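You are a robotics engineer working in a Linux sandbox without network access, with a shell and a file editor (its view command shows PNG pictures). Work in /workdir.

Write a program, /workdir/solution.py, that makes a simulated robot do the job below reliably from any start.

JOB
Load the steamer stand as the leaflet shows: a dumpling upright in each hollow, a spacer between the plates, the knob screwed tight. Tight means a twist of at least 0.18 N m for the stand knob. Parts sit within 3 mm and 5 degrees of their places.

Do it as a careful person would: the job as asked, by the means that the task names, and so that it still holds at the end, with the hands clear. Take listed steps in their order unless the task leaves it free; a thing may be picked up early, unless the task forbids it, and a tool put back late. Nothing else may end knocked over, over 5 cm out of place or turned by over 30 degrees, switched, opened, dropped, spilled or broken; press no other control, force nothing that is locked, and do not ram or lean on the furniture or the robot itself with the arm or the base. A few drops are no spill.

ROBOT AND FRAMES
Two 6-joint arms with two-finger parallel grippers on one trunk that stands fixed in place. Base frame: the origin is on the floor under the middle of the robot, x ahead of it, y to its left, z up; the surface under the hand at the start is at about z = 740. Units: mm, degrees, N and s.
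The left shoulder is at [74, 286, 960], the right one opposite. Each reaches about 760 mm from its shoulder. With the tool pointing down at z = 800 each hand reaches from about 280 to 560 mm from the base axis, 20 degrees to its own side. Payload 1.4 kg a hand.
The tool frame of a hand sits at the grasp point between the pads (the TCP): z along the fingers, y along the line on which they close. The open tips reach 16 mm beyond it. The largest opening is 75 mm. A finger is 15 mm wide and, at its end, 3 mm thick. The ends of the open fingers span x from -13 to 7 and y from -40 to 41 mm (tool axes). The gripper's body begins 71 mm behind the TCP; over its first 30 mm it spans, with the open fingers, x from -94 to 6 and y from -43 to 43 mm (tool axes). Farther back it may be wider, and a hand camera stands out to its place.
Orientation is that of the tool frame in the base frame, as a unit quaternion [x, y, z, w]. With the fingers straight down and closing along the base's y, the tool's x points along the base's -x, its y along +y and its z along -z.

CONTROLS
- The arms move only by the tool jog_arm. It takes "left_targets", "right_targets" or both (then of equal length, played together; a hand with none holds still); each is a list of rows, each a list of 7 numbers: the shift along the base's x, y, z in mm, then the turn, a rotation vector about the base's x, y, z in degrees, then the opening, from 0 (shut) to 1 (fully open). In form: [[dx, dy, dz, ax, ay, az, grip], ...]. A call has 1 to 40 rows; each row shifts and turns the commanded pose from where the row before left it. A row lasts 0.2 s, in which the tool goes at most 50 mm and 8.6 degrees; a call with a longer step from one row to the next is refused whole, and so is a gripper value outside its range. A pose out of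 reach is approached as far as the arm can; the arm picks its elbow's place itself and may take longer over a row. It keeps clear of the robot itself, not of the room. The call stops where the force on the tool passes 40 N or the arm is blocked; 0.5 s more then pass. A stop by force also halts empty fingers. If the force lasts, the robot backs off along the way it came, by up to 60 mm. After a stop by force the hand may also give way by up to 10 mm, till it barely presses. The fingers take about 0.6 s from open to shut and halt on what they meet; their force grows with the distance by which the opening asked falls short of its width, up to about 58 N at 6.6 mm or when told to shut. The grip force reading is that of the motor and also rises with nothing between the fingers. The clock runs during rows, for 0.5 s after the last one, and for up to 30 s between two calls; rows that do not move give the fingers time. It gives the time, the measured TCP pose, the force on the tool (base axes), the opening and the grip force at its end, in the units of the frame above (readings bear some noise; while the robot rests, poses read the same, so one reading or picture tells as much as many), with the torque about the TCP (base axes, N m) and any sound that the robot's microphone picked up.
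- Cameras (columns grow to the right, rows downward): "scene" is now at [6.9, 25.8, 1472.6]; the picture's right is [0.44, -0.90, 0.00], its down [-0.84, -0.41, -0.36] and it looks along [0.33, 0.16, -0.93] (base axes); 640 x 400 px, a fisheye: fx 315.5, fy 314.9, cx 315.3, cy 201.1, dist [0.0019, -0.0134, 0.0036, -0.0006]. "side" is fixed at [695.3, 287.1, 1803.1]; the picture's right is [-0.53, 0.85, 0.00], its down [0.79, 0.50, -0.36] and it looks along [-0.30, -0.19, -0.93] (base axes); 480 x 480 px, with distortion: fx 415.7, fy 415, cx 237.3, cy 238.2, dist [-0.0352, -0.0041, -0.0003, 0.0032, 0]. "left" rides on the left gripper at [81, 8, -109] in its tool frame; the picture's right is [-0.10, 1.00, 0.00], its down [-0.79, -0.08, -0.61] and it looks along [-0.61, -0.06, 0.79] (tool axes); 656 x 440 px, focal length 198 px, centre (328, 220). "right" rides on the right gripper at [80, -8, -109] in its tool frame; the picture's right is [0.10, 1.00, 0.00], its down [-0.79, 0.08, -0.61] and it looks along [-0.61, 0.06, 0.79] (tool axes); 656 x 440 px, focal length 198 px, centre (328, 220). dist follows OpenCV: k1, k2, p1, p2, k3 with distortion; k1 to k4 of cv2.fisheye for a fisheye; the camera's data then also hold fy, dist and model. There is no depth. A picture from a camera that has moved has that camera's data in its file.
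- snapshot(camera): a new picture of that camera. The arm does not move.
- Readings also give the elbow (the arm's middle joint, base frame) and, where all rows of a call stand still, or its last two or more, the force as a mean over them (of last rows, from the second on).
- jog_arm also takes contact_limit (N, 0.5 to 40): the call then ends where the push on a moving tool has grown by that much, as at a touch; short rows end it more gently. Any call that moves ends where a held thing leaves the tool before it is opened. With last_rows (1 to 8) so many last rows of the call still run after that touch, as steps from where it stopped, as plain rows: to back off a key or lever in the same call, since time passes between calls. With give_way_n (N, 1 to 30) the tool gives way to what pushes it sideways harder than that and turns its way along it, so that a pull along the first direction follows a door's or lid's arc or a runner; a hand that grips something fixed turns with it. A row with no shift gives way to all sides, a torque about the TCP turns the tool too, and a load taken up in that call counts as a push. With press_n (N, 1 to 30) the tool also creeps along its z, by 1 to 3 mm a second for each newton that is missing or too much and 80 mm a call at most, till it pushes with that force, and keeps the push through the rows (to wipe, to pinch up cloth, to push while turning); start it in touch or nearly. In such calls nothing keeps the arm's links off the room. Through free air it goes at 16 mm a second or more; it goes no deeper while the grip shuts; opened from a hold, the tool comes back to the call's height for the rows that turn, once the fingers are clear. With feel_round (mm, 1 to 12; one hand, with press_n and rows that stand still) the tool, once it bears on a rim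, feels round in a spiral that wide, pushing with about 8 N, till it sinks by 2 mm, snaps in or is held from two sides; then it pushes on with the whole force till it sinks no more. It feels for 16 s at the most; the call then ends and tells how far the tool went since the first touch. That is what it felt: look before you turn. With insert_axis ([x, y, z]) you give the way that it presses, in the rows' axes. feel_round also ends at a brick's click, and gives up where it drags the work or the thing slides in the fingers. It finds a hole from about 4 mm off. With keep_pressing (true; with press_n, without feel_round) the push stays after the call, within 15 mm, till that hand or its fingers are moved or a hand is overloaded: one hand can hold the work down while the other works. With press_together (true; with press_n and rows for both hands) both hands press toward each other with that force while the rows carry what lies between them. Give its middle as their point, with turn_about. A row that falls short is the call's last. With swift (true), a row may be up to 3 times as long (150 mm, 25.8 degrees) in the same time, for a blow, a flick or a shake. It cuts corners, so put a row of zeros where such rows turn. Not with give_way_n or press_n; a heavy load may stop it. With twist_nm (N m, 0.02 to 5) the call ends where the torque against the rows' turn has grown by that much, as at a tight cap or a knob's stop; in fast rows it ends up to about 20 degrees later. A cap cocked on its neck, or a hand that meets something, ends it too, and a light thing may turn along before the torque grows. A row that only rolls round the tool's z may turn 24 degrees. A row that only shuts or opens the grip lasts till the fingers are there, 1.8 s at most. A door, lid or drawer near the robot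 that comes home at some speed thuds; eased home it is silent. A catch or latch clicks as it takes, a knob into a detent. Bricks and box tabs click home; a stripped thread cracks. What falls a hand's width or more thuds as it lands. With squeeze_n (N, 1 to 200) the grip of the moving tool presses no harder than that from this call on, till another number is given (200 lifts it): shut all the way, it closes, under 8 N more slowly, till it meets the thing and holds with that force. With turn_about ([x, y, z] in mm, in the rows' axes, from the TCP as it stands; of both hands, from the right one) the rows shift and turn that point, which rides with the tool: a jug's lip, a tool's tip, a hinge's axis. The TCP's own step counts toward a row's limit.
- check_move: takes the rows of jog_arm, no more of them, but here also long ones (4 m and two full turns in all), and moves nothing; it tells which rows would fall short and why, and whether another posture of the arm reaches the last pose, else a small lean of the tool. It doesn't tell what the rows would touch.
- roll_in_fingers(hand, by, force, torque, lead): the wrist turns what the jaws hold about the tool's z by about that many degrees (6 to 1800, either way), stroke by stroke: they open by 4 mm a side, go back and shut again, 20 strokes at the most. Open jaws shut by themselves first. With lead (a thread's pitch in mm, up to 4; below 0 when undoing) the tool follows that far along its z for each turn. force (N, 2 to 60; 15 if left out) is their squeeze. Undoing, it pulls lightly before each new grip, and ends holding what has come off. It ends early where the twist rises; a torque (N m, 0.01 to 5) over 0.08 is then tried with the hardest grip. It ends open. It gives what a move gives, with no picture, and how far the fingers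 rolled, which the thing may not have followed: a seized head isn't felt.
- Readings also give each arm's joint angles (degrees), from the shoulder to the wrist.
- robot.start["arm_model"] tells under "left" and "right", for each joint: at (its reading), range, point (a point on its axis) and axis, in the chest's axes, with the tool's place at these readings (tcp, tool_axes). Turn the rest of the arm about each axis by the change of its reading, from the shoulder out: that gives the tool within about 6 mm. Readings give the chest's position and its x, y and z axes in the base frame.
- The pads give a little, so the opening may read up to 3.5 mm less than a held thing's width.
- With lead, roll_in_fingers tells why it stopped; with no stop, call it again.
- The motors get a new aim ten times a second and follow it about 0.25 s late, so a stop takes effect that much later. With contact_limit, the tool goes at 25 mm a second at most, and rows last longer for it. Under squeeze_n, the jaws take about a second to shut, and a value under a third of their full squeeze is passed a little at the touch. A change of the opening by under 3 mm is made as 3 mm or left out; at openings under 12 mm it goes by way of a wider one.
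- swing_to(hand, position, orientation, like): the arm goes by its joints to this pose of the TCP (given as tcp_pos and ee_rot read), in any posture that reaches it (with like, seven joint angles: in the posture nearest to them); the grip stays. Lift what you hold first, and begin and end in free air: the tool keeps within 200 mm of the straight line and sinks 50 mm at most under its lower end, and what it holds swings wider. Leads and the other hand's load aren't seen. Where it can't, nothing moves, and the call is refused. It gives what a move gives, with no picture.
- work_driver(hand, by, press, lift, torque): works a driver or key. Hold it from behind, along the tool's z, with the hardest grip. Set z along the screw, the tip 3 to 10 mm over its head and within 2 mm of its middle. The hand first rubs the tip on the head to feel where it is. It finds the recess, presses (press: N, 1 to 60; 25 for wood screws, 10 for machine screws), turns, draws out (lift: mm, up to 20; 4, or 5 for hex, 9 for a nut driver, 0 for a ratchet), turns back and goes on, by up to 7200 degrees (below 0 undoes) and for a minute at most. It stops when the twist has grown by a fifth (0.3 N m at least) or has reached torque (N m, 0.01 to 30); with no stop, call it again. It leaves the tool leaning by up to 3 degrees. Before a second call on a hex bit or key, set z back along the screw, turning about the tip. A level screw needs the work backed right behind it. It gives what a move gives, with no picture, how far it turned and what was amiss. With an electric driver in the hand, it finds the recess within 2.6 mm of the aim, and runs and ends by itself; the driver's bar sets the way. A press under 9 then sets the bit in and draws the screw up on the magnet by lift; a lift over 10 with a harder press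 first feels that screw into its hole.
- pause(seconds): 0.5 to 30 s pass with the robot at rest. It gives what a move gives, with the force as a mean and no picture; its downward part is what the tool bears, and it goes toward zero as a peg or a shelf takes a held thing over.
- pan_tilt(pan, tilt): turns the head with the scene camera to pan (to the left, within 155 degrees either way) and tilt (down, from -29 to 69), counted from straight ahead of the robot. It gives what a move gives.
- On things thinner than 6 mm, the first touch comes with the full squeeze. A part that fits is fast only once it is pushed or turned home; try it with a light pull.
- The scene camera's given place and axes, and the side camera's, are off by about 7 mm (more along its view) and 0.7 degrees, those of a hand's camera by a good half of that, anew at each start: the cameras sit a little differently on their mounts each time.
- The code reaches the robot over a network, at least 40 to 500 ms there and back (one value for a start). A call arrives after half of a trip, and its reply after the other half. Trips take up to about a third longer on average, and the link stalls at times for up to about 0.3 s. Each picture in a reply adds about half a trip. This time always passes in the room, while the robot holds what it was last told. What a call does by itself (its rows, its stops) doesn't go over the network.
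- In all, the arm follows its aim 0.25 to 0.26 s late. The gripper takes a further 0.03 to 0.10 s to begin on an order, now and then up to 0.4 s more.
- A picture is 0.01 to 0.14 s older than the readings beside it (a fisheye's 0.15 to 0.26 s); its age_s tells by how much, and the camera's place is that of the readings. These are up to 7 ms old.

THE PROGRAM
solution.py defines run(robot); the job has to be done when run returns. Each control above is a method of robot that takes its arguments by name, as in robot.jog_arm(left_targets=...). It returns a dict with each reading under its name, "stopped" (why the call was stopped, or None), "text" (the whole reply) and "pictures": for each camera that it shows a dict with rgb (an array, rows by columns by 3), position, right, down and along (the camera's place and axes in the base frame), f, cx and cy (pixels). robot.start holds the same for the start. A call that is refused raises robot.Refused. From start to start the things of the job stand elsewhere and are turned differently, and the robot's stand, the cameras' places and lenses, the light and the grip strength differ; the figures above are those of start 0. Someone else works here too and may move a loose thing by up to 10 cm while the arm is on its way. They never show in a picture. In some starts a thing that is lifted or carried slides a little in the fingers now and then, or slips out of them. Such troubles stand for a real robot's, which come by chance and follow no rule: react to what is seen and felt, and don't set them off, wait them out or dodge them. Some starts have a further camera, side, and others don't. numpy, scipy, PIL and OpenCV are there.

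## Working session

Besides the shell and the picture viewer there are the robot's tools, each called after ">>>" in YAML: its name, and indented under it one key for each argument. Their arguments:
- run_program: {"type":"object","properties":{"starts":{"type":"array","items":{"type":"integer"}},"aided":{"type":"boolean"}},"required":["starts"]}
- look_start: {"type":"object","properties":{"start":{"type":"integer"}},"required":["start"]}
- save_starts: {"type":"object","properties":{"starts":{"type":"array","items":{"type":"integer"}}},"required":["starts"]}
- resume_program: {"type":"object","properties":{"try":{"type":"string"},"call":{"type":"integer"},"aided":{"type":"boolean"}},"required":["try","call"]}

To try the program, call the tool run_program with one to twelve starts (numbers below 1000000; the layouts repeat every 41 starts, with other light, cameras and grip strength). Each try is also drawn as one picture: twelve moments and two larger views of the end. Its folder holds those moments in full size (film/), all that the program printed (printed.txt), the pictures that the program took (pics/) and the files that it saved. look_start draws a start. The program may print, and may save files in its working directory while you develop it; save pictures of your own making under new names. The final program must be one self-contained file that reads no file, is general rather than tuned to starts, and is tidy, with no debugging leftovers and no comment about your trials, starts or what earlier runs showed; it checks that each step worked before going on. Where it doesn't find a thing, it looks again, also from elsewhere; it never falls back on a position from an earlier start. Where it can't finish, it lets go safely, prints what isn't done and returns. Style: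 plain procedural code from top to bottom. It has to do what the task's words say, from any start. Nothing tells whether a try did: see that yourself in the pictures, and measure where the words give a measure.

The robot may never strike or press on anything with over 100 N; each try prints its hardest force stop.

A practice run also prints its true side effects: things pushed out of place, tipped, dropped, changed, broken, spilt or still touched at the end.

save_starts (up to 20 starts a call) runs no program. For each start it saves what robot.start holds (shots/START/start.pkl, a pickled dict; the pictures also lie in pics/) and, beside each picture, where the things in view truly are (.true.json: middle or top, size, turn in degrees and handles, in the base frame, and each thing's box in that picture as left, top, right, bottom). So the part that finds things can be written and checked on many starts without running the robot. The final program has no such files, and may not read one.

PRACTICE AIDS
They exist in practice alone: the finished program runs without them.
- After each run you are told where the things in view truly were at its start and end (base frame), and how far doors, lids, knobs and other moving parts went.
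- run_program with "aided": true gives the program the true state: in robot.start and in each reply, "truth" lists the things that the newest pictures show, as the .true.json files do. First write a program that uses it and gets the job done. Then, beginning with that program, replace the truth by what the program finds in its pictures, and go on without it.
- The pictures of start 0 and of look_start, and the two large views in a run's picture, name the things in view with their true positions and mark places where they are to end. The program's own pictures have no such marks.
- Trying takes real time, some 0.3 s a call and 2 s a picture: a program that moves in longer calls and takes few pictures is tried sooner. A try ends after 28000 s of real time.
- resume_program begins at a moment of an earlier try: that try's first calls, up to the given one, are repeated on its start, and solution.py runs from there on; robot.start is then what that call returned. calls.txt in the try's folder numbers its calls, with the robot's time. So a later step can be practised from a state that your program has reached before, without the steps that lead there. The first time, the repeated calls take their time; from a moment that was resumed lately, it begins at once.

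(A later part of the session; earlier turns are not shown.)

```bash
cd /workdir && cat src/p3_calib.py
```

```text
# ---------------------------------------------------------------- cameras

def camera_axes(picture):
    return Rotation.from_matrix(np.array([picture["right"], picture["down"], picture["along"]]).T).as_matrix()


def fisheye_radius(view, angle):
    k = view.lens["dist"]
    return angle * np.polyval([k[3], k[2], k[1], k[0], 1], angle ** 2)


def project(view, points):
    """Pixels (column, row) of points."""
    c = (points - view.place) @ view.axes
    if view.lens.get("model") == "fisheye":
        off = np.maximum(length(c[..., :2]), 1e-9)
        flat = c[..., :2] * (fisheye_radius(view, np.arctan2(off, c[..., 2])) / off)[..., None]
    else:
        flat = c[..., :2] / np.maximum(c[..., 2:], 1e-3)
    return flat * view.focal + view.centre


def rays(view, pixels):
    """Directions in the table's frame through pixels."""
    flat = (np.asarray(pixels, float) - view.centre) / view.focal
    if view.lens.get("model") == "fisheye":
        angles = np.linspace(0, 1.45, 300)
        angle = np.interp(length(flat), fisheye_radius(view, angles), angles)
        flat = unit(flat) * np.tan(angle)[..., None]
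    return unit(np.concatenate([flat, np.ones(flat.shape[:-1] + (1,))], -1)) @ view.axes.T


def on_level(view, directions, z):
    """Where rays from the camera meet the level z."""
    return view.place + directions * ((z - view.place[2]) / np.minimum(directions[..., 2], -1e-3))[..., None]


def sample(image, pixels, outside=np.nan):
    """The image's values at an array of pixels with two leading dimensions."""
    pixels = np.clip(pixels, -9, 9999).astype(np.float32)
    return cv2.remap(image, pixels[..., 0], pixels[..., 1], cv2.INTER_LINEAR,
                     borderMode=cv2.BORDER_CONSTANT, borderValue=(outside,) * 4)


def level_grid(middle, half, step, z):
    """A square of points on a level; x runs along the columns, y along the rows."""
    ticks = np.arange(-half, half + step / 2, step)
    x, y = np.meshgrid(middle[0] + ticks, middle[1] + ticks)
    return np.dstack([x, y, np.full_like(x, z)])


def new_view(camera):
    """Take a picture, with the camera's pose as far as the readings tell it."""
    picture = W.robot.snapshot(camera=camera)["pictures"][camera]
    view = Record(camera=camera, rgb=picture["rgb"].astype(np.float32), lens=picture,
                  focal=np.array([picture["f"], picture.get("fy", picture["f"])]),
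                  centre=np.array([picture["cx"], picture["cy"]]) - 0.5,
                  place=np.array(picture["position"], float), axes=camera_axes(picture))
    if camera in HANDS:
        arm = W.arms[camera]
        view.joints, view.width = (arm.q, arm.way, sum(gravity_torques(arm, arm.q))), arm.width
        view.place, view.axes = lens_pose(arm, arm.errors, *tool_pose(arm))
    return view


def lens_pose(arm, errors, place, axes):
    return place + axes @ (arm.lens + errors[4, :3]), axes @ turn(errors[4, 3:]) @ arm.lens_axes


# ---------------------------------------------------------------- calibration on the table top

def table_mask(view):
    red, green, blue = np.moveaxis(cv2.GaussianBlur(view.rgb, (0, 0), 1.2) + 4, -1, 0)
    mask = (red > 1.25 * green) & (blue > 0.62 * green) & (red > 25)
    return cv2.morphologyEx(mask.astype(np.uint8), cv2.MORPH_OPEN, np.ones((3, 3)))


def find_marks(view):
    """Find marks in the table's mottle, in a picture that is first laid flat on the table."""
    height = view.place[2] - TABLE
    step = 1.25 if view.camera in HANDS else 2.0
    middle = view.place + 0.5 * height * unit(view.axes[:, 2] * [1, 1, 0])
    grid = level_grid(middle, min(2.6 * height, 320 * step), step, TABLE)
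    pixels = project(view, grid)
    grey = cv2.GaussianBlur(np.log(view.rgb @ np.float32([0.5, 0.35, 0.15]) + 5), (0, 0), 0.6)
    valid = sample(cv2.erode(table_mask(view), np.ones((5, 5))).astype(np.float32), pixels, 0) > 0.99
    detail = np.minimum(length(np.gradient(pixels, axis=0)), length(np.gradient(pixels, axis=1)))
    valid = (valid & (detail > 0.35) & (length(grid - view.place) < 3.5 * height)).astype(np.float32)
    view.mark_rays, view.mark_looks = np.zeros((0, 3)), np.zeros((0, 128), np.float32)
    if valid.sum() < 500:
        return
    flat = sample(grey, pixels, 0) * valid
    fine, coarse = (cv2.GaussianBlur(flat, (0, 0), mm / step) / (cv2.GaussianBlur(valid, (0, 0), mm / step) + 1e-6)
                    for mm in (1.0, 9.0))
    mottle = (fine - coarse) * valid
    image = np.clip(128 + 45 * mottle / (mottle[valid > 0].std() + 1e-6), 0, 255).astype(np.uint8)
    finder = cv2.SIFT_create(contrastThreshold=0.03, enable_precise_upscale=True)
    keys = finder.detect(image, cv2.erode(valid.astype(np.uint8), np.ones((9, 9))))
    keys, looks = finder.compute(image, sorted(keys, key=lambda k: -k.response * k.size)[:1500])
    if keys:
        spots = grid[0, 0] + step * np.array([[*k.pt, 0] for k in keys])
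        view.mark_rays, view.mark_looks = unit(spots - view.place) @ view.axes, looks


def mark_places(view):
    return on_level(view, view.mark_rays @ view.axes.T, TABLE)[:, :2]


def match_marks(places, looks, other_places, other_looks, gate):
    """Index pairs of marks that look alike, lie within gate of each other and agree on one mapping."""
    none = np.zeros(0, int), np.zeros(0, int)
    if len(places) < 12 or len(other_places) < 12:
        return none
    near = cKDTree(places).sparse_distance_matrix(cKDTree(other_places), gate, output_type="ndarray")
    i, j = near["i"], near["j"]
    unlike = np.concatenate([length(looks[i[k:k + 50000]] - other_looks[j[k:k + 50000]])
                             for k in range(0, len(i) + 1, 50000)])
    order = np.argsort(unlike)
    order = order[unlike[order] < 230]
    order = order[np.unique(i[order], return_index=True)[1]]
    if len(order) < 12:
        return none
    i, j = i[order], j[order]
    _, agree = cv2.findHomography(places[i], other_places[j], cv2.RANSAC, 1.5)
    agree = np.zeros(len(i), bool) if agree is None else agree.ravel() > 0
    return (i[agree], j[agree]) if agree.sum() >= 12 else none


def marks_and_slopes(view, which):
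    """Where marks lie on the table, and how that changes as the camera shifts and turns."""
    directions = view.mark_rays[which] @ view.axes.T
    spots = on_level(view, directions, TABLE)
    by_shift = np.eye(3)[:2] - directions[:, :2, None] / directions[:, 2:, None] * UP
    by_turn = np.cross((spots - view.place)[:, None], by_shift) * np.pi / 180
    return spots[:, :2], np.concatenate([by_shift, by_turn], 2)


def nudge_view(view, change):
    view.place, view.axes = view.place + change[:3], turn(change[3:]) @ view.axes


def align_views(views):
    """Adjust the cameras' poses till all pictures agree on the table's marks. Returns the linked views."""
    links = []
    for a, one in enumerate(views):
        for b, other in enumerate(views[:a]):
            i, j = match_marks(mark_places(one), one.mark_looks, mark_places(other), other.mark_looks, 75)
            if len(i) >= 20:
                links.append((a, b, i, j))
    given = [(view.place, view.axes) for view in views]
    for tolerance in (30, 30, 10, 3, 1, 1, 1, 1):
        normal, pull = np.eye(6 * len(views)) / 100, np.zeros(6 * len(views))
        for n, (view, (place, axes)) in enumerate(zip(views, given)):
            pull[6 * n:6 * n + 6] = np.r_[view.place - place, turn_of(view.axes @ axes.T)] / 100
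        for a, b, i, j in links:
            (spots, slopes), (other_spots, other_slopes) = marks_and_slopes(views[a], i), marks_and_slopes(views[b], j)
            miss = spots - other_spots
            slope = np.concatenate([slopes, -other_slopes], 2)
            # Misses count relative to the cameras' height, or shrinking the scene would pay.
            slope[:, :, [2, 8]] -= miss[:, :, None] / (views[a].place[2] + views[b].place[2] - 2 * TABLE)
            weight = 1 / (0.25 + (length(miss) / tolerance) ** 2)
            index = np.r_[6 * a:6 * a + 6, 6 * b:6 * b + 6]
            normal[np.ix_(index, index)] += np.einsum("n,nki,nkj->ij", weight, slope, slope)
            pull[index] += np.einsum("n,nki,nk->i", weight, slope, miss)
        for view, change in zip(views, -np.linalg.solve(normal, pull).reshape(-1, 6)):
            nudge_view(view, change)
    linked = {links[0][0]} if links else set()
    for _ in views:
        linked |= {n for a, b, _, _ in links if a in linked or b in linked for n in (a, b)}
    return [views[n] for n in sorted(linked)]


def reframe(place, axes, frame):
    """A camera pose after the map is shifted, turned and scaled within the table's plane."""
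    pivot, rotation = np.array([400, 0, TABLE]), about(2, frame[2])
    return pivot + (place - pivot) @ rotation.T * (1 + frame[3] / 100) + [frame[0], frame[1], 0], rotation @ axes


def fit_arms(free_frame=False):
    """Fit both arms' errors to the camera poses seen so far. Returns the map's fitted frame."""
    data = {}
    for name, arm in W.arms.items():
        q, way, torque, place, axes = (np.array(column) for column in zip(*W.sightings[name]))
        data[name] = (q, way, torque, forward(arm, q)[0], place, axes)

    def unpack(x):
        errors = {name: ERRORS[:, 0] + ERRORS[:, 1] * x[7 + 36 * n:43 + 36 * n].reshape(6, 6) for n, name in enumerate(HANDS)}
        return x[:4] * free_frame, x[4:7] * STAND_LEAN_SPREAD, errors

    def misses(x):
        frame, lean, errors = unpack(x)
        out = [x[:4] * 0.01, x[4:]]
        for name, arm in W.arms.items():
            q, way, torque, read, seen_place, seen_axes = data[name]
            place, axes, _ = forward(arm, q + joint_error(errors[name], torque, way))
            rotation, shift = mounting(arm, errors[name], lean)
            out.append((place @ rotation.T + shift - read).mean(0)[:2] / 5 * free_frame)
            place, axes = lens_pose(arm, errors[name], place @ rotation.T + shift, rotation @ axes)
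            seen_place, seen_axes = reframe(seen_place, seen_axes, frame)
            miss = np.c_[(seen_place - place) / 0.45, turn_of(seen_axes @ axes.transpose(0, 2, 1)) / 0.09].ravel()
            out.append(miss / (1 + (miss / 3) ** 2) ** 0.25)
        return np.concatenate(out)

    W.fit = least_squares(misses, W.fit, method="lm", max_nfev=900 if free_frame else 170).x
    frame, W.lean, errors = unpack(W.fit)
    for name, arm in W.arms.items():
        arm.errors = errors[name]
    return frame


def remember_marks(view):
    """Add the view's marks to the map, where it has few so far."""
    places = mark_places(view)
    fresh = np.ones(len(places), bool)
    if len(W.map_places) and len(places):
        fresh = cKDTree(W.map_places).query_ball_point(places, 8, return_length=True) < 12
    W.map_places = np.vstack([W.map_places, places[fresh]])
    W.map_looks = np.vstack([W.map_looks, view.mark_looks[fresh]])


def locate_view(view, gate):
    """Correct a view's pose by the map. Returns how well the marks fix it, as mm of doubt."""
    find_marks(view)
    i, j = match_marks(mark_places(view), view.mark_looks, W.map_places, W.map_looks, gate)
    if len(i) < 15:
        return np.inf
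    place, axes = view.place, view.axes
    trust = (np.array([1, 1, 1, 5, 5, 5]) / (gate / 5)) ** 2
    for tolerance in (10, 2, 0.7, 0.7):
        spots, slope = marks_and_slopes(view, i)
        miss = spots - W.map_places[j]
        weight = 1 / (0.4 + (length(miss) / tolerance) ** 2)
        normal = np.einsum("n,nki,nkj->ij", weight, slope, slope) + np.diag(trust)
        pull = np.einsum("n,nki,nk->i", weight, slope, miss) + trust * np.r_[view.place - place, turn_of(view.axes @ axes.T)]
        nudge_view(view, -np.linalg.solve(normal, pull))
    return np.sqrt(np.trace(np.linalg.inv(normal)[:3, :3]))


def look(arm):
    """A hand camera's picture with its true pose; each one also refines the arm's calibration."""
    arm.drift = np.zeros(3)
    view = new_view(arm.name)
    doubt = locate_view(view, 12)
    if doubt < 0.6:
        remember_marks(view)
        W.sightings[arm.name].append((*view.joints, view.place, view.axes))
        del W.sightings[arm.name][len(SURVEY):-60]
        fit_arms()
    if doubt < 1.2:
        arm.drift = view_tool_pose(arm, view)[0] - tool_pose(arm)[0]
    else:
        view.place, view.axes = lens_pose(arm, arm.errors, *tool_pose(arm))
    view.tool, view.doubt, arm.view = view_tool_pose(arm, view), doubt, view
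    classify(view)
    return view


def view_tool_pose(arm, view):
    axes = view.axes @ (turn(arm.errors[4, 3:]) @ arm.lens_axes).T
    return view.place - axes @ (arm.lens + arm.errors[4, :3]), axes


def swing(arm, q):
    """Move high above everything by the joints."""
    follow(arm, np.linspace(arm.q, q, 40)[1:])


# Survey poses as bearing and distance from the arm's foot (inward positive), height, heading and tilt.
SURVEY = [(5, 330, 1000, 0, 15), (10, 400, 985, -70, 10), (25, 400, 990, -35, 25), (45, 430, 1040, -15, 35),
          (50, 330, 985, -75, -5), (40, 300, 985, 10, 0), (25, 390, 985, 80, 0), (10, 380, 1000, 50, 25),
          (-12, 380, 990, 20, 15)]


def survey_pose(arm, inward, distance, z, heading, tilt):
    way = -arm.side * inward
    return at_height(arm.foot + distance * toward(way), z), attitude(way - arm.side * heading, tilt)


def calibrate():
    """Survey the table with both hand cameras, map its marks and fit the arms' errors."""
    views = []
    for arm in W.arms.values():
        place, axes = tool_pose(arm)
        rise = motor_angles(arm, at_height(arm.foot + 0.85 * (place - arm.foot), 1030), attitude(bearing(place - arm.foot), 25))
        follow(arm, np.vstack([np.linspace(arm.q, rise, 20), np.linspace(rise, PARKED, 20)]))
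    for arm in W.arms.values():
        for station in SURVEY:
            swing(arm, motor_angles(arm, *survey_pose(arm, *station)))
            views.append(new_view(arm.name))
            find_marks(views[-1])
        swing(arm, PARKED)
    views = align_views(views)
    for view in views:
        W.sightings[view.camera].append((*view.joints, view.place, view.axes))
    if min(len(seen) for seen in W.sightings.values()) < 4:
        raise Trouble("the table's pattern could not be followed, so the arms are not calibrated")
    frame = fit_arms(free_frame=True)
    W.sightings = {name: [] for name in HANDS}
    for view in views:
        view.place, view.axes = reframe(view.place, view.axes, frame)
        W.sightings[view.camera].append((*view.joints, view.place, view.axes))
        find_marks(view)
        remember_marks(view)
```

```bash
cd /workdir && cat src/p4_things.py
```

```text
# ---------------------------------------------------------------- shapes

# Every part is round. Its outline is given as (radius, height above its base).
PROFILES = {
    "stand": [(62, 2.6), (13.5, 15), (12, 22)],
    "rod": [(4, 0), (4, 168)],
    "plate": [(63, 0), (76, 11), (84, 11), (84, 12.2), (12, 12.2), (12, 28)],
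    "spacer": [(11, 0), (11, 23), (10, 24)],
    "knob": [(11, 0), (11, 9), (14.7, 13), (14.7, 29), (12, 32)],
    "dumpling": [(12, 0), (15.8, 2.5), (18.2, 6.5), (19.2, 11.5), (18.8, 16), (16.8, 21.5), (12.8, 27), (7.5, 32), (3.2, 36), (1.5, 39)]}
HEIGHT = {kind: profile[-1][1] for kind, profile in PROFILES.items()}
RADIUS = {kind: max(r for r, _ in profile) for kind, profile in PROFILES.items()}
DECK, HOLLOW_RADIUS, HOLLOW_FLOOR = 12.2, 50.0, 3.0
STEAM_HOLES = np.array([r * toward(90.0 * k + angle) + DECK * UP for k in range(4)
                        for r, angle in [(58, 0), (66, -5), (66, 5), (75, -9), (75, 0), (75, 9)]])
PLEATS, PLEAT_ANGLES = 11, np.arange(66) * 360 / 66
PLEAT_POINTS = np.array([np.interp(z, *np.array(PROFILES["dumpling"]).T[::-1]) * toward(PLEAT_ANGLES) + z * UP for z in np.arange(9, 36, 2.5)])
COUNT = {"stand": 1, "plate": 3, "spacer": 2, "knob": 1, "dumpling": 12}
NEAR = 45.0  # distances beyond this are of no interest


def surface_points(kind, around):
    return np.array([r * toward(a) + z * UP for r, z in PROFILES[kind] for a in np.arange(around) * 360 / around])


def distance_table(kind):
    """Signed distance to a part's surface by radius and height, in half millimetres."""
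    half = np.array(PROFILES[kind], np.float32)
    polygon = np.vstack([half, half[::-1] * np.float32([-1, 1])])
    return np.array([[-cv2.pointPolygonTest(polygon, (r, z), True) for z in np.arange(-NEAR, HEIGHT[kind] + NEAR, 0.5)]
                     for r in np.arange(0, RADIUS[kind] + NEAR, 0.5)])


CLOUDS = {kind: surface_points(kind, 72) for kind in PROFILES}
DISTANCES = {kind: distance_table(kind) for kind in PROFILES}


def new_thing(kind, place, axes=None):
    return Record(kind=kind, place=np.array(place, float), axes=np.eye(3) if axes is None else axes, done=False)


def on_thing(thing, points):
    return thing.place + points @ thing.axes.T


def surface_distance(thing, points):
    local = (points - thing.place) @ thing.axes
    return map_coordinates(DISTANCES[thing.kind], [2 * length(local[..., :2]), 2 * (local[..., 2] + NEAR)], order=1, mode="nearest")


def lean_of(thing):
    return np.degrees(np.arccos(np.clip(thing.axes[2, 2], -1, 1)))


def with_rod(things):
    return things + [new_thing("rod", thing.place, thing.axes) for thing in things if thing.kind == "stand"]


def hand_blocks(side, width):
    """The gripper as convex blocks in the tool's axes, each the corners of a lower and an upper rectangle."""
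    def rectangle(x0, x1, y0, y1, z):
        return [(x0, y0, z), (x1, y0, z), (x1, y1, z), (x0, y1, z)]
    gap, lens = width / 2, 8 * side
    blocks = [[rectangle(-8, 7, s * gap, s * (gap + 3), 16), rectangle(-13, 7, s * gap, s * (gap + 6.5), 0)] for s in (1, -1)]
    blocks += [[rectangle(-13, 7, s * gap, s * (gap + 6.5), 0), rectangle(-66, 7, s * (gap + 2), s * (gap + 24), -62)] for s in (1, -1)]
    boxes = [(-94, 7, -gap - 24, gap + 24, -63, -72), (-94, 6, -43, 43, -72, -101), (-72, -16, -28, 28, -101, -200),
             (-16, 78, lens - 9, lens + 9, -118, -130), (75, 100, lens - 13, lens + 13, -108, -134)]
    return np.array(blocks + [[rectangle(*box[:4], box[4]), rectangle(*box[:4], box[5])] for box in boxes], float)


# ---------------------------------------------------------------- seeing the parts

def ramp(value, zero, one):
    return np.clip((value - zero) / (one - zero), 0, 1)


def classify(view):
    """Grade each pixel as pale (steel, dough), brass, dark or leaf, with the table's red as the standard."""
    table = table_mask(view) > 0
    standard = np.median(view.rgb[table], 0) if table.sum() > 2000 else np.float32([110, 62, 53])
    red, green, blue = np.moveaxis(cv2.GaussianBlur(view.rgb, (0, 0), 0.5) * np.float32([110, 62, 53]) / standard + 0.5, -1, 0)
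    dark = ramp(np.maximum(red, green), 78, 36)
    leaf = ramp(red / green, 0.98, 0.74) * ramp(blue / green, 0.85, 0.7)
    pale = ramp(green / red, 0.66, 0.88) * (1 - leaf)
    brass = ramp(blue / green, 0.72, 0.4) * ramp(red / green, 1.0, 1.15)
    view.grades = {"leaf": leaf, "spacer": brass, "knob": np.maximum(dark, pale * ramp(green, 110, 80)),
                   "plate": pale, "stand": pale, "dumpling": pale * (1 - dark),
                   "table": 1 - np.maximum.reduce([pale, brass, dark, leaf])}


def paint(mask, view, points, border):
    hull = cv2.convexHull(np.clip(np.round(project(view, points)), -5000, 5000).astype(np.int32))
    cv2.fillConvexPoly(mask, hull, 0)
    cv2.polylines(mask, [hull], True, 0, 2 * border + 1)


def in_sight(view, others):
    """1 where a pixel shows neither the gripper nor one of these things."""
    mask = np.ones(view.rgb.shape[:2], np.float32)
    if view.camera in HANDS:
        place, axes = view.tool
        for block in hand_blocks(W.arms[view.camera].side, view.width)[:7]:
            paint(mask, view, place + block.reshape(-1, 3) @ axes.T, 2)
    for other in with_rod(others):
        points = on_thing(other, CLOUDS[other.kind][::3])
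        if ((points - view.place) @ view.axes[:, 2]).min() > 15:
            paint(mask, view, points, 1)
    return mask


def outline(view, thing, count=80):
    """Points of a thing that make its silhouette, and the outward normals there in the picture."""
    cloud = on_thing(thing, CLOUDS[thing.kind])
    pixels = project(view, cloud)
    loop = cv2.convexHull(pixels.astype(np.float32), returnPoints=False).ravel()
    steps = pixels[np.roll(loop, -1)] - pixels[loop]
    run = np.r_[0, np.cumsum(length(steps))]
    at = np.interp((np.arange(count) + 0.5) / count * run[-1], run, np.arange(len(run)))
    edge = np.minimum(at.astype(int), len(loop) - 1)
    points = cloud[loop][edge] + (at - edge)[:, None] * (cloud[np.roll(loop, -1)] - cloud[loop])[edge]
    real = surface_distance(thing, points) < 0.5
    return points[real], (unit(steps)[edge] @ np.array([[0, -1], [1, 0]]))[real]


def moved(thing, change, pivot):
    """A thing shifted (first three numbers) and turned about a pivot (last three)."""
    rotation = turn(change[3:])
    return new_thing(thing.kind, pivot + change[:3] + rotation @ (thing.place - pivot), rotation @ thing.axes)


def pixel_slopes(view, points, freedom, pivot):
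    """How the pixels of points move with each freedom, a row of shift and turn."""
    motion = freedom[:, None, :3] + np.cross(np.radians(freedom[:, None, 3:]), points - pivot)
    return np.moveaxis(project(view, points + 0.01 * motion) - project(view, points), 0, -1) * 100


def fit_outline(view, thing, freedom, others=(), pivot=None):
    """Move a thing till its silhouette fits. Returns it, the share of the outline in sight, and the share of that which fits."""
    pivot = thing.place if pivot is None else pivot
    mask, grade = in_sight(view, list(others)), view.grades[thing.kind].astype(np.float32)
    scale = view.focal[0] / length(thing.place - view.place)
    amounts = np.zeros(len(freedom))
    for reach in (12, 6, 3, 1.5, 1.5):
        points, normals = outline(view, moved(thing, amounts @ freedom, pivot))
        span = int(2 * min(reach, 0.7 * RADIUS[thing.kind]) * scale) + 7
        along = np.arange(-span, span + 1) / 2
        lines = project(view, points)[:, None] + along[:, None] * normals[:, None]
        values, clear = sample(grade, lines, 0), sample(mask, lines, 0) > 0.9
        sums = np.pad(np.cumsum(values, 1), ((0, 0), (1, 0))) / 5
        inside, outside = sums[:, 5:-5] - sums[:, :-10], sums[:, 10:] - sums[:, 5:-5]
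        usable = np.lib.stride_tricks.sliding_window_view(clear, 10, axis=1).all(-1)
        where = along[4:-5] + 0.25
        best = np.argmax((inside - outside) * usable - 0.15 * abs(where) / along[-1], 1)[:, None]
        contrast = np.take_along_axis((inside - outside) * usable, best, 1)[:, 0]
        miss = where[best[:, 0]] + 2.5 * (np.take_along_axis(inside + outside, best, 1)[:, 0] - 1).clip(-0.3, 0.3)
        slope = np.einsum("nk,nkf->nf", normals, pixel_slopes(view, points, freedom, pivot))
        start, left = amounts, miss
        for tolerance in (reach * scale, 0.5 * reach * scale, 0.3 * reach * scale + 0.3):
            weight = ramp(contrast, 0.3, 0.55) / (1 + (left / tolerance) ** 2)
            amounts = np.linalg.solve(slope.T * weight @ slope + np.eye(len(freedom)), slope.T * weight @ (miss + slope @ start))
            left = miss - slope @ (amounts - start)
    seen = usable[:, len(where) // 2]
    fits = seen & (contrast > 0.35) & (abs(left) < 0.8 + 0.9 * scale)
    return moved(thing, amounts @ freedom, pivot), seen.mean(), fits.sum() / max(seen.sum(), 1)


def fit_holes(view, plate, freedom, others=(), search=6.0, yaws=np.arange(-45, 45, 1.0)):
    """Move a plate till its steam holes fit. Returns it and the number of holes that do."""
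    grey = cv2.GaussianBlur(np.log(view.rgb.mean(2) + 8), (0, 0), 0.5)
    size = 2 * int(2.6 * view.focal[0] / length(plate.place - view.place)) + 3
    spots = cv2.morphologyEx(grey, cv2.MORPH_BLACKHAT, np.ones((size, size))) * in_sight(view, list(others))
    flat = sample(spots, project(view, on_thing(plate, level_grid((0, 0), 100, 1.0, DECK))), 0)
    flat = np.minimum(flat, 0.6)
    flat = cv2.GaussianBlur(flat, (0, 0), 1.2) - cv2.GaussianBlur(flat, (0, 0), 3.0)
    shifts = (square(search, 1.0) + [100, 100, 0])[:, None]
    scores = np.array([sample(flat, shifts + STEAM_HOLES @ about(2, yaw).T, 0).sum(1) for yaw in yaws])
    yaw, shift = np.unravel_index(np.argmax(scores), scores.shape)
    found = new_thing("plate", on_thing(plate, shifts[shift, 0] - [100, 100, 0]), plate.axes @ about(2, yaws[yaw]))
    pivot, amounts = on_thing(found, 20 * UP), np.zeros(len(freedom))
    patch = square(4, 0.5)[length(square(4, 0.5)) <= 4]
    for tolerance in (2.0, 1.0, 0.4, 0.3):
        now = moved(found, amounts @ freedom, pivot)
        points = on_thing(now, STEAM_HOLES)
        pixels = project(view, points[:, None] + patch @ now.axes.T)
        values = sample(spots, pixels, 0)
        peak = values.max(1)
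        core = np.maximum(values - 0.4 * peak[:, None], 0) + 1e-9
        miss = (core[..., None] * pixels).sum(1) / core.sum(1)[:, None] - project(view, points)
        round_spot = (peak > 0.15) & ((core > 1e-6).mean(1) < 0.5)
        weight = round_spot / (1 + (length(miss) / tolerance) ** 2) ** 2 / 0.04
        slope = pixel_slopes(view, points, freedom, pivot)
        amounts = np.linalg.solve(np.einsum("n,nki,nkj->ij", weight, slope, slope) + np.eye(len(freedom)),
                                  np.einsum("n,nki,nk->i", weight, slope, miss + slope @ amounts))
    return moved(found, amounts @ freedom, pivot), int((round_spot & (length(miss) < 0.5)).sum())


def fit_pleats(view, dumpling, shifts, others=(), squash=np.eye(3)):
    """Shift a dumpling till its pleats fit. Returns it and whether they do."""
    scale = view.focal[0] / length(dumpling.place - view.place)
    grey, mask = np.log(view.rgb.mean(2) + 8), in_sight(view, list(others))
    creases = (cv2.GaussianBlur(grey, (0, 0), 1.6 * scale) - cv2.GaussianBlur(grey, (0, 0), max(0.45 * scale, 0.5))).clip(-0.04, 0.04)
    points = dumpling.place + PLEAT_POINTS @ (squash @ dumpling.axes).T
    normals = unit(np.cross(np.gradient(points, axis=1), np.gradient(points, axis=0)))
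    facing = ramp((normals * unit(view.place - points)).sum(-1), 0.2, 0.5)
    waves = np.exp(1j * PLEATS * np.radians(PLEAT_ANGLES + 0 * facing))[facing > 0]
    pixels = project(view, points[facing > 0] + shifts[:, None])
    weight, values = facing[facing > 0] * sample(mask, pixels, 0), sample(creases, pixels, 0)
    values -= ((values * weight).sum(1) / (weight.sum(1) + 1e-6))[:, None]
    first, second = (values * weight) @ waves, (values * weight) @ waves ** 2
    strength = abs(first) + (second * np.conj(unit(first[:, None])[:, 0]) ** 2).real
    scores = strength / np.sqrt(((values ** 2 + 1e-5) * weight).sum(1) * facing.sum() + 1e-9)
    peak = np.maximum(scores - 0.85 * scores.max(), 1e-9) * (length(shifts - shifts[np.argmax(scores)]) < 2.5)
    W.score = scores.max()  # dev
    return new_thing("dumpling", dumpling.place + peak @ shifts / peak.sum(), dumpling.axes), scores.max() > 0.33


def square(half, step=0.75):
    """Level shifts in all directions."""
    return level_grid((0, 0), half, step, 0).reshape(-1, 3)


SINKING = 30 * np.eye(6)[2:3]
SLIDING = 30 * np.eye(6)[:2]
SLIDING_AND_SPINNING = np.diag([30, 30, 0.3, 0.1, 0.1, 30])


def support_height(place):
    """The level that a loose thing stands on here: the table or the tray's leaf."""
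    return TABLE + 4 * (W.tray is not None and cv2.pointPolygonTest(W.tray, tuple(map(float, place[:2])), False) > 0)


def find_standing(view, kind, middle, half, others=(), level=None):
    """Upright things of a kind within a square of the table or of another level, the best fitting first."""
    radius = RADIUS[kind]
    grid = level_grid(middle, half + 2 * radius, radius / 7, (level or TABLE) + min(0.5 * HEIGHT[kind], 0.8 * radius))
    pixels = project(view, grid)
    flat, clear = sample(view.grades[kind].astype(np.float32), pixels, 0), sample(in_sight(view, list(others)), pixels, 0)
    away = length(level_grid((0, 0), 12, 1, 0)) / 7
    disc, ring = (cv2.filter2D(flat * clear, -1, np.float32(k)) / (cv2.filter2D(clear, -1, np.float32(k)) + 0.1 * k.sum())
                  for k in (away < 0.8, (away > 1.25) & (away < 1.7)))
    score = disc - ring
    peaks = (score == cv2.dilate(score, np.ones((11, 11)))) & (score > 0.3)
    found = []
    for value, spot in sorted(zip(score[peaks], grid[peaks]), key=lambda pair: -pair[0])[:40]:
        thing, seen, fits = fit_outline(view, new_thing(kind, at_height(spot, level or support_height(spot))), SLIDING, others)
        thing, seen, fits = fit_outline(view, thing, SLIDING, others) if fits > 0.3 else (thing, seen, fits)
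        if seen > 0.4 and fits > 0.6 and all(length(thing.place - other.place) > radius for _, other in found):
            found.append((fits * (1 + seen) + value / 4, thing))
    return [thing for _, thing in sorted(found, key=lambda pair: -pair[0])]


# ---------------------------------------------------------------- the layout, from the head camera

PLAN = level_grid((450, 100), 900, 4.0, TABLE)  # the cells of the maps of the table


def plan_value(cells, points):
    index = np.clip(np.rint((points[..., :2] - PLAN[0, 0, :2]) / 4).astype(int), 0, len(PLAN) - 1)
    return cells[index[..., 1], index[..., 0]]


def distance_from(cells):
    return 4 * cv2.distanceTransform(np.uint8(~cells), cv2.DIST_L2, 5) - 2


def largest_patch(cells):
    _, labels, stats, _ = cv2.connectedComponentsWithStats(np.uint8(cells))
    return labels == 1 + np.argmax(stats[1:, cv2.CC_STAT_AREA]) if len(stats) > 1 else cells


def filled(polygon):
    corners = np.rint((polygon.reshape(-1, 2) - PLAN[0, 0, :2]) / 4).astype(np.int32)
    return cv2.fillConvexPoly(np.zeros(PLAN.shape[:2], np.uint8), corners, 1) > 0


def head_view(pan=10, tilt=55):
    W.robot.pan_tilt(pan=pan, tilt=tilt)
    W.robot.pause(seconds=0.5)
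    view = new_view("scene")
    locate_view(view, 60)
    classify(view)
    return view


def map_fixtures(view):
    """Map the table's extent, the tray and whatever else stands in the way."""
    pixels = project(view, PLAN)
    bare, leaf, pale = (sample(view.grades[name].astype(np.float32), pixels, 0) > 0.5 for name in ("table", "leaf", "plate"))
    table = filled(cv2.convexHull(np.float32(PLAN[largest_patch(cv2.erode(np.uint8(bare), np.ones((3, 3))))][:, :2])))
    leaf = largest_patch(sample(view.grades["leaf"].astype(np.float32), project(view, PLAN + 4 * UP), 0) * table > 0.5)
    if leaf.sum() < 1000:
        raise Trouble("the tray is not in sight")
    middle, size, angle = cv2.minAreaRect(np.float32(PLAN[leaf][:, :2]))
    W.tray = cv2.boxPoints((middle, size, angle))
    tray = filled(cv2.boxPoints((middle, np.add(size, 30), angle)))
    unknown = cv2.morphologyEx(np.uint8(table & pale & ~tray), cv2.MORPH_CLOSE, np.ones((5, 5))) > 0
    leaflet = largest_patch(unknown)
    leaflet = filled(cv2.convexHull(np.float32(PLAN[leaflet][:, :2]))) if leaflet.sum() > 2200 else leaflet & False
    crossbar = (PLAN[..., 0] < 166) & (abs(PLAN[..., 1]) < 430)
    shoulders = np.minimum(*(length((PLAN - arm.foot)[..., :2]) for arm in W.arms.values())) < 65
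    W.walls = [(distance_from(tray & ~filled(W.tray)), 0, TABLE + 13), (distance_from(leaflet), 0, TABLE + 240),
               (distance_from(crossbar), 805, 882), (distance_from(shoulders), 805, 1010)]
    W.on_table = table
    W.room_on_table = np.minimum(distance_from(~table) - 10, distance_from(tray | leaflet))
    W.room_on_leaf = distance_from(~filled(W.tray))
```

```bash
cd /workdir && cat src/p5_plan.py src/dev.py
```

```text
# ---------------------------------------------------------------- keeping clear

def hand_points(arm, width):
    """Points on the gripper's surface, about a centimetre apart, in the tool's axes."""
    points = []
    for corners in hand_blocks(arm.side, width):
        sizes = [length(corners[1, 1] - corners[1, 0]), length(corners[1, 3] - corners[1, 0]), length(corners[1, 0] - corners[0, 0])]
        shares = np.stack(np.meshgrid(*(np.linspace(0, 1, int(size / 11) + 2) for size in sizes)), -1).reshape(-1, 3)
        u, v, w = shares[(abs(shares - 0.5) == 0.5).any(1)].T[..., None]
        lower, upper = (c[0] + u * (c[1] - c[0]) + v * (c[3] - c[0]) for c in corners)
        points.append(lower + w * (upper - lower))
    return np.vstack(points)


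def gaps_at(points, solids, floor):
    """Distances of points from these solids and the fixtures; the table and the plates count only where floor is set."""
    gaps = np.where(floor, np.minimum(points[..., 2] - TABLE, NEAR), NEAR)
    for distances, bottom, top in W.walls:
        off = abs(points[..., 2] - (bottom + top) / 2) - (top - bottom) / 2
        near = off < NEAR
        gaps[near] = np.minimum(gaps[near], np.maximum(plan_value(distances, points[near]), off[near]))
    for solid in with_rod(solids):
        half = RADIUS[solid.kind] + NEAR + HEIGHT[solid.kind] * length(solid.axes[:2, 2])
        near = (points[..., 2] < solid.place[2] + HEIGHT[solid.kind] + NEAR) & (floor | (solid.kind != "plate"))
        near[near] = (abs(points[near][:, :2] - solid.place[:2]) < half).all(1)
        gaps[near] = np.minimum(gaps[near], surface_distance(solid, points[near]) - 1)
    return gaps


def clearance(arm, places, axes, width, solids, load=None, close=False):
    """For each pose, the joints' spare angle and the least gap to anything. In close work the fingertips may touch down."""
    q = motor_angles(arm, places, axes)
    spare, gaps = spare_angle(arm, q), np.zeros(len(places))
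    good = spare > 0
    if good.any():
        body = hand_points(arm, width)
        if load:
            body = np.vstack([body, on_thing(load, surface_points(load.kind, 8 + int(RADIUS[load.kind] / 2)))])
        points = places[good, None] + body @ axes[good].transpose(0, 2, 1)
        gaps[good] = gaps_at(points, solids, np.broadcast_to(~(close & (body[:, 2] > -2)), points.shape[:2])).min(1)
        elbow, pitch, wrist = forward(arm, q[good] + arm.errors[0])[2]
        links = np.stack([elbow, (elbow + pitch) / 2, (elbow + 3 * pitch) / 4, pitch, wrist, 1.4 * wrist - 0.4 * pitch], 1)
        room = gaps_at(links[:, 1:] - 25 * UP, solids, np.ones((good.sum(), 5), bool)).min(1)
        gaps[good] = np.minimum(gaps[good], np.where(room < NEAR - 1, room - 20, NEAR))
    return spare, gaps


def obstacles(but=None):
    held = [arm.load.thing for arm in W.arms.values() if arm.load]
    return [thing for thing in W.things if thing is not but and all(thing is not other for other in held)]


# ---------------------------------------------------------------- finding a way

def as_node(arm, place, axes):
    """A pose as bearing and distance from the arm's foot, height, heading counted from that bearing, and tilt."""
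    way, heading = bearing(place - arm.foot), bearing(axes[:, 1]) - 90
    tilt = np.degrees(np.arctan2(axes[:, 2] @ toward(heading), -axes[2, 2]))
    return np.array([way, length((place - arm.foot)[:2]), place[2], wrap(heading - way), tilt])


def node_poses(arm, nodes):
    places = arm.foot * [1, 1, 0] + nodes[:, 1:2] * toward(nodes[:, 0]) + nodes[:, 2:3] * UP
    return places, attitude(nodes[:, 0] + nodes[:, 3], nodes[:, 4])


def find_way(arm, start, goal, margin):
    """A short chain of nodes that keeps a margin (less near its ends), with the gaps along it; or None."""
    scale, solids = np.array([7, 1, 1, 1.8, 2.5]), obstacles()

    def measure(nodes):
        return clearance(arm, *node_poses(arm, nodes), max(arm.opening, arm.width), solids, arm.load)

    ends = np.array([start, goal])
    end_spare, end_gaps = measure(ends)

    def check(nodes):
        spare, gaps = measure(nodes)
        away = length((nodes[:, None] - ends) * scale)
        return (spare > min(2, end_spare.min() - 0.5)) & (gaps > np.minimum(margin, (end_gaps - 3 + 0.2 * away).min(1))), gaps

    low, high = ends.min(0), ends.max(0)
    scattered = W.random.uniform(np.minimum(low - [20, 0, 0, 25, 0], [999, 290, 999, 0, 99]),
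                                 np.maximum(high + [20, 0, 0, 25, 0], [-999, 420, 1040, 0, -99]), (110, 5))
    beside = [end + [way, out, up, 0, 0] for end in ends for up in (25, 70, 130) for way, out in [(0, 0), (0, -60), (0, -130), (9, 0), (-9, 0)]]
    nodes = np.vstack([beside, scattered])
    nodes = np.vstack([ends, nodes[check(nodes)[0]]])
    costs, known = length((nodes[:, None] - nodes) * scale) + 25, {}
    for _ in range(250):
        total, before = dijkstra(costs, indices=0, return_predecessors=True)
        if not np.isfinite(total[1]):
            return None
        chain = [1]
        while chain[0]:
            chain.insert(0, before[chain[0]])
        for a, b in zip(chain, chain[1:]):
            if (a, b) not in known:
                line = np.linspace(nodes[a], nodes[b], int(costs[a, b] / 11))[1:]
                good, gaps = check(line)
                known[a, b] = line, gaps
                if not good.all():
                    costs[a, b] = costs[b, a] = 0
                    break
        else:
            return [np.concatenate(part) for part in zip(*(known[edge] for edge in zip(chain, chain[1:])))]
    return None


def travel(arm, place, axes):
    """Go to a pose round everything, slowly where there is little room."""
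    now = tool_pose(arm)
    start, goal = as_node(arm, *now), as_node(arm, place, axes)
    for margin in (26, 26, 16, 9):
        way = find_way(arm, start, goal, margin)
        if way is not None:
            break
    else:
        raise Trouble(f"no way for the {arm.name} arm to {np.round(place)}")
    nodes, gaps = way
    places, level = node_poses(arm, nodes)
    rolls = turn_of(np.array([now[1], axes]) @ node_poses(arm, np.array([start, goal]))[1].transpose(0, 2, 1))
    share = np.arange(1, len(nodes) + 1)[:, None] / len(nodes)
    pace = np.clip(minimum_filter1d(gaps, 5) / 40, 0.25, 1.0)
    follow(arm, through(arm, places, turn((1 - share) * rolls[0] + share * rolls[1]) @ level), pace)


def park(arm):
    if abs(arm.q - PARKED).max() > 4:
        travel(arm, *true_pose(arm, PARKED))


def make_room_for(arm):
    for other in W.arms.values():
        if other is not arm:
            park(other)


# ---------------------------------------------------------------- choosing a hold

# How each part is held: the fingertips' height above its base, its width there, how much wider the
# jaws open, the squeeze in N, the tilts of the tool that may be used (the best first), and the cost
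# of each step down that list.
HOLDS = {
    "stand": Record(tips=140, width=8, slack=28, squeeze=30, tilts=(20, 30, 40, 48), reluctance=0.5),
    "plate": Record(tips=15.5, width=24, slack=14, squeeze=40, tilts=(-13, -20, 0, 15, 30, 42), reluctance=0.4),
    "spacer": Record(tips=8, width=22, slack=14, squeeze=20, tilts=(0, -13, 15, 30, 42, 50, 54), reluctance=0.4),
    "knob": Record(tips=14, width=30, slack=14, squeeze=40, tilts=(0, 8, 15, 30, 42, 50, 54), reluctance=0.4),
    "dumpling": Record(tips=12, width=38, slack=12, squeeze=3, tilts=(0, 12, -12, 24, -24, 35, 45), reluctance=0.6)}
HEADINGS = np.arange(-180, 180, 10.0)
HOVER = 45.0


def ideal_load(kind, tilt):
    """Where a part sits in the tool's axes when it is taken at this tilt."""
    axes = attitude(0, tilt)
    anchor = np.array([0.5 + 6.5 * np.clip(tilt / 35, -1, 1), 0, 16])
    rise = -min((np.array([[-8, 0, 16], [7, 0, 16]]) - anchor) @ axes[2])
    return new_thing(kind, anchor - (HOLDS[kind].tips + rise) * axes[2], axes.T)


def tilt_of(load):
    return np.degrees(np.arctan2(-load.axes[0, 2], -load.axes[2, 2]))


def pose_for(load, base, heading):
    """The tool's pose that has its load upright on base, for any array of headings."""
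    level = attitude(0, tilt_of(load))
    axes = about(2, heading) @ upright(level @ load.axes[:, 2]) @ level
    return base - axes @ load.place, axes


def heading_costs(arm, load, base, rise, slack, solids, headings=HEADINGS):
    """How awkward each heading is for going straight down onto base from so high; inf where it won't do."""
    places, axes = pose_for(load, base, headings)
    spare, gaps = np.full(len(headings), np.inf), np.full(len(headings), np.inf)
    for up in (rise, 0):
        spare = np.minimum(spare, spare_angle(arm, motor_angles(arm, places + up * UP, axes)))
    for up in np.linspace(0, rise, int(rise / 30) + 2):
        good = (spare > 1.5) & (gaps > 3)
        if good.any():
            found = clearance(arm, places[good] + up * UP, axes[good], HOLDS[load.kind].width + slack, solids, close=True)[1]
            gaps[good] = np.minimum(gaps[good], found)
    costs = 25 / np.clip(spare, 1, 25) + 40 / np.clip(gaps, 1, 14) + abs(wrap(headings - bearing(base - arm.foot))) / 90
    return np.where((spare > 1.5) & (gaps > 3), costs, np.inf)


# ---- development only
import pickle as _pk, time as _tm, traceback as _tb
np.set_printoptions(precision=2, suppress=True, linewidth=170)
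CALLS = []; VIEWS = []
class Proxy:
    def __init__(s, robot):
        s.r = robot; s.start = robot.start; s.Refused = robot.Refused; s.truth = []; s.n = 0; s.base = 0; s.shots = 0; s.time = 0; s.last = robot.start
        CALLS.append(('start', {}, robot.start))
    def __getattr__(s, name):
        def call(**kw):
            s.n += 1
            try: r = getattr(s.r, name)(**kw)
            except s.Refused as e:
                CALLS.append((name, {**kw, 'why': str(e)}, 'refused')); print('   [%d] refused %s' % (s.n, e)); raise
            s.time = r.get('time', s.time); s.last = r
            if name == 'snapshot': s.truth = r.get('truth') or []
            for p in (r.get('pictures') or {}).values(): p['shot'] = s.shots; s.shots += 1
            rr = dict(r)
            if rr.get('pictures'):
                rr['pictures'] = {c: {**p, 'rgb': None} for c, p in rr['pictures'].items()}
            CALLS.append((name, kw, rr))
            extra = [l for l in r['text'].split('\n') if not l.startswith(('left_', 'right_', 'chest', 'head', 'time', 'taken', 'left joints', 'right joints'))]
            if extra: print('   [%d] %s' % (s.n, ' / '.join(extra)[:400]))
            return r
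        return call
def tag(view, name):
    VIEWS.append(dict(tag=name, call=W.robot.n, camera=view.camera, place=view.place, axes=view.axes, focal=view.focal, centre=view.centre,
        lens={k: v for k, v in view.lens.items() if k != 'rgb'}, shot=view.lens['shot'],
        tool=view_tool_pose(W.arms[view.camera], view) if view.camera in HANDS else None, width=getattr(view, 'width', None)))
    return view
LOG = []; _print = print
def say(*a):
    LOG.append(' '.join(['[%d %.0fs]' % (W.robot.n + W.robot.base, W.robot.time)] + [str(x) for x in a]))
def print(*a):
    say('PRINT', *a); _print(LOG[-1][:230])
NAMES = {'stand': 'steamer stand', 'plate': 'steamer plate', 'spacer': 'brass spacer', 'knob': 'stand knob', 'dumpling': 'rice dumpling'}
def vs_truth(thing):
    """true base minus believed base, true tilt and yaw"""
    T = [t for t in W.robot.truth if t['name'] == NAMES[thing.kind]]
    if not T: return 'T none'
    D = [np.array(t['centre']) - (20 if thing.kind == 'dumpling' else HEIGHT[thing.kind] / 2) * thing.axes[:, 2] - thing.place for t in T]
    n = np.argmin(length(np.array(D)))
    return 'T %s tilt %s' % (np.round(D[n], 1), T[n].get('tilt'))
def truth(name):
    return [np.array(t['centre']) for t in W.robot.start.get('truth', []) if t['name'] == name]
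def dev_run(robot, body):
    t = _tm.time(); c = _tm.process_time()
    try: body(Proxy(robot))
    except Exception: LOG.append(_tb.format_exc()); _print(_tb.format_exc()[-500:])
    finally:
        if type(robot).__name__ != 'Replay':
            _pk.dump(CALLS, open('calls.pkl', 'wb')); _pk.dump(VIEWS, open('views.pkl', 'wb'))
            open('log.txt', 'w').write('\n'.join(LOG) + '\n')
        _print('real %.0f cpu %.0f' % (_tm.time() - t, _tm.process_time() - c))
_look = look
def look(arm):
    import inspect
    return tag(_look(arm), inspect.stack()[1].function)
note = say
def miss_of(arm, place, axes):
    p, a = tool_pose(arm); return np.r_[p - place, turn_of(a @ axes.T)]
class _P(_pk.Pickler):
    def persistent_id(s, o): return 'R' if o is Record else None
    def reducer_override(s, o):
        if isinstance(o, Record): return (Record, (), vars(o))
        return NotImplemented
class _U(_pk.Unpickler):
    def persistent_load(s, i): return Record
def checkpoint():
    if type(W.robot.r).__name__ == 'Replay': return
    d = {k: v for k, v in vars(W).items() if k != 'robot'}; d['map_looks'] = d['map_looks'].astype(np.uint8)
    keep = {n: a.view for n, a in W.arms.items()}
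    for a in W.arms.values(): a.view = a.view and Record(camera=a.name, rgb=np.zeros((440, 656, 3), np.uint8)[..., :0], lens={}, focal=a.view.focal, centre=a.view.centre)
    with open('state_%02d_%d.pkl' % (len(stack()), W.robot.n + W.robot.base), 'wb') as f: _P(f, 4).dump(d)
    for n, a in W.arms.items(): a.view = keep[n]
    say('== stack', len(stack()))
def load_state(robot, path):
    vars(W).update(_U(open(path, 'rb')).load()); W.robot = robot; W.map_looks = W.map_looks.astype(np.float32)
    if robot is not None: robot.base = int(path.split('_')[-1][:-4])
    for n,a in W.arms.items():
        if not hasattr(a,'bears'):
            a.bears=0.0; W.sightings[n]=[(q,w,gravity_torques(a,q)[0],p,x) for q,w,p,x in W.sightings[n]]
_head_view = head_view
def head_view(*a): return tag(_head_view(*a), 'head')
_wake = wake
def wake(robot): _wake(robot); W.score = 0
```

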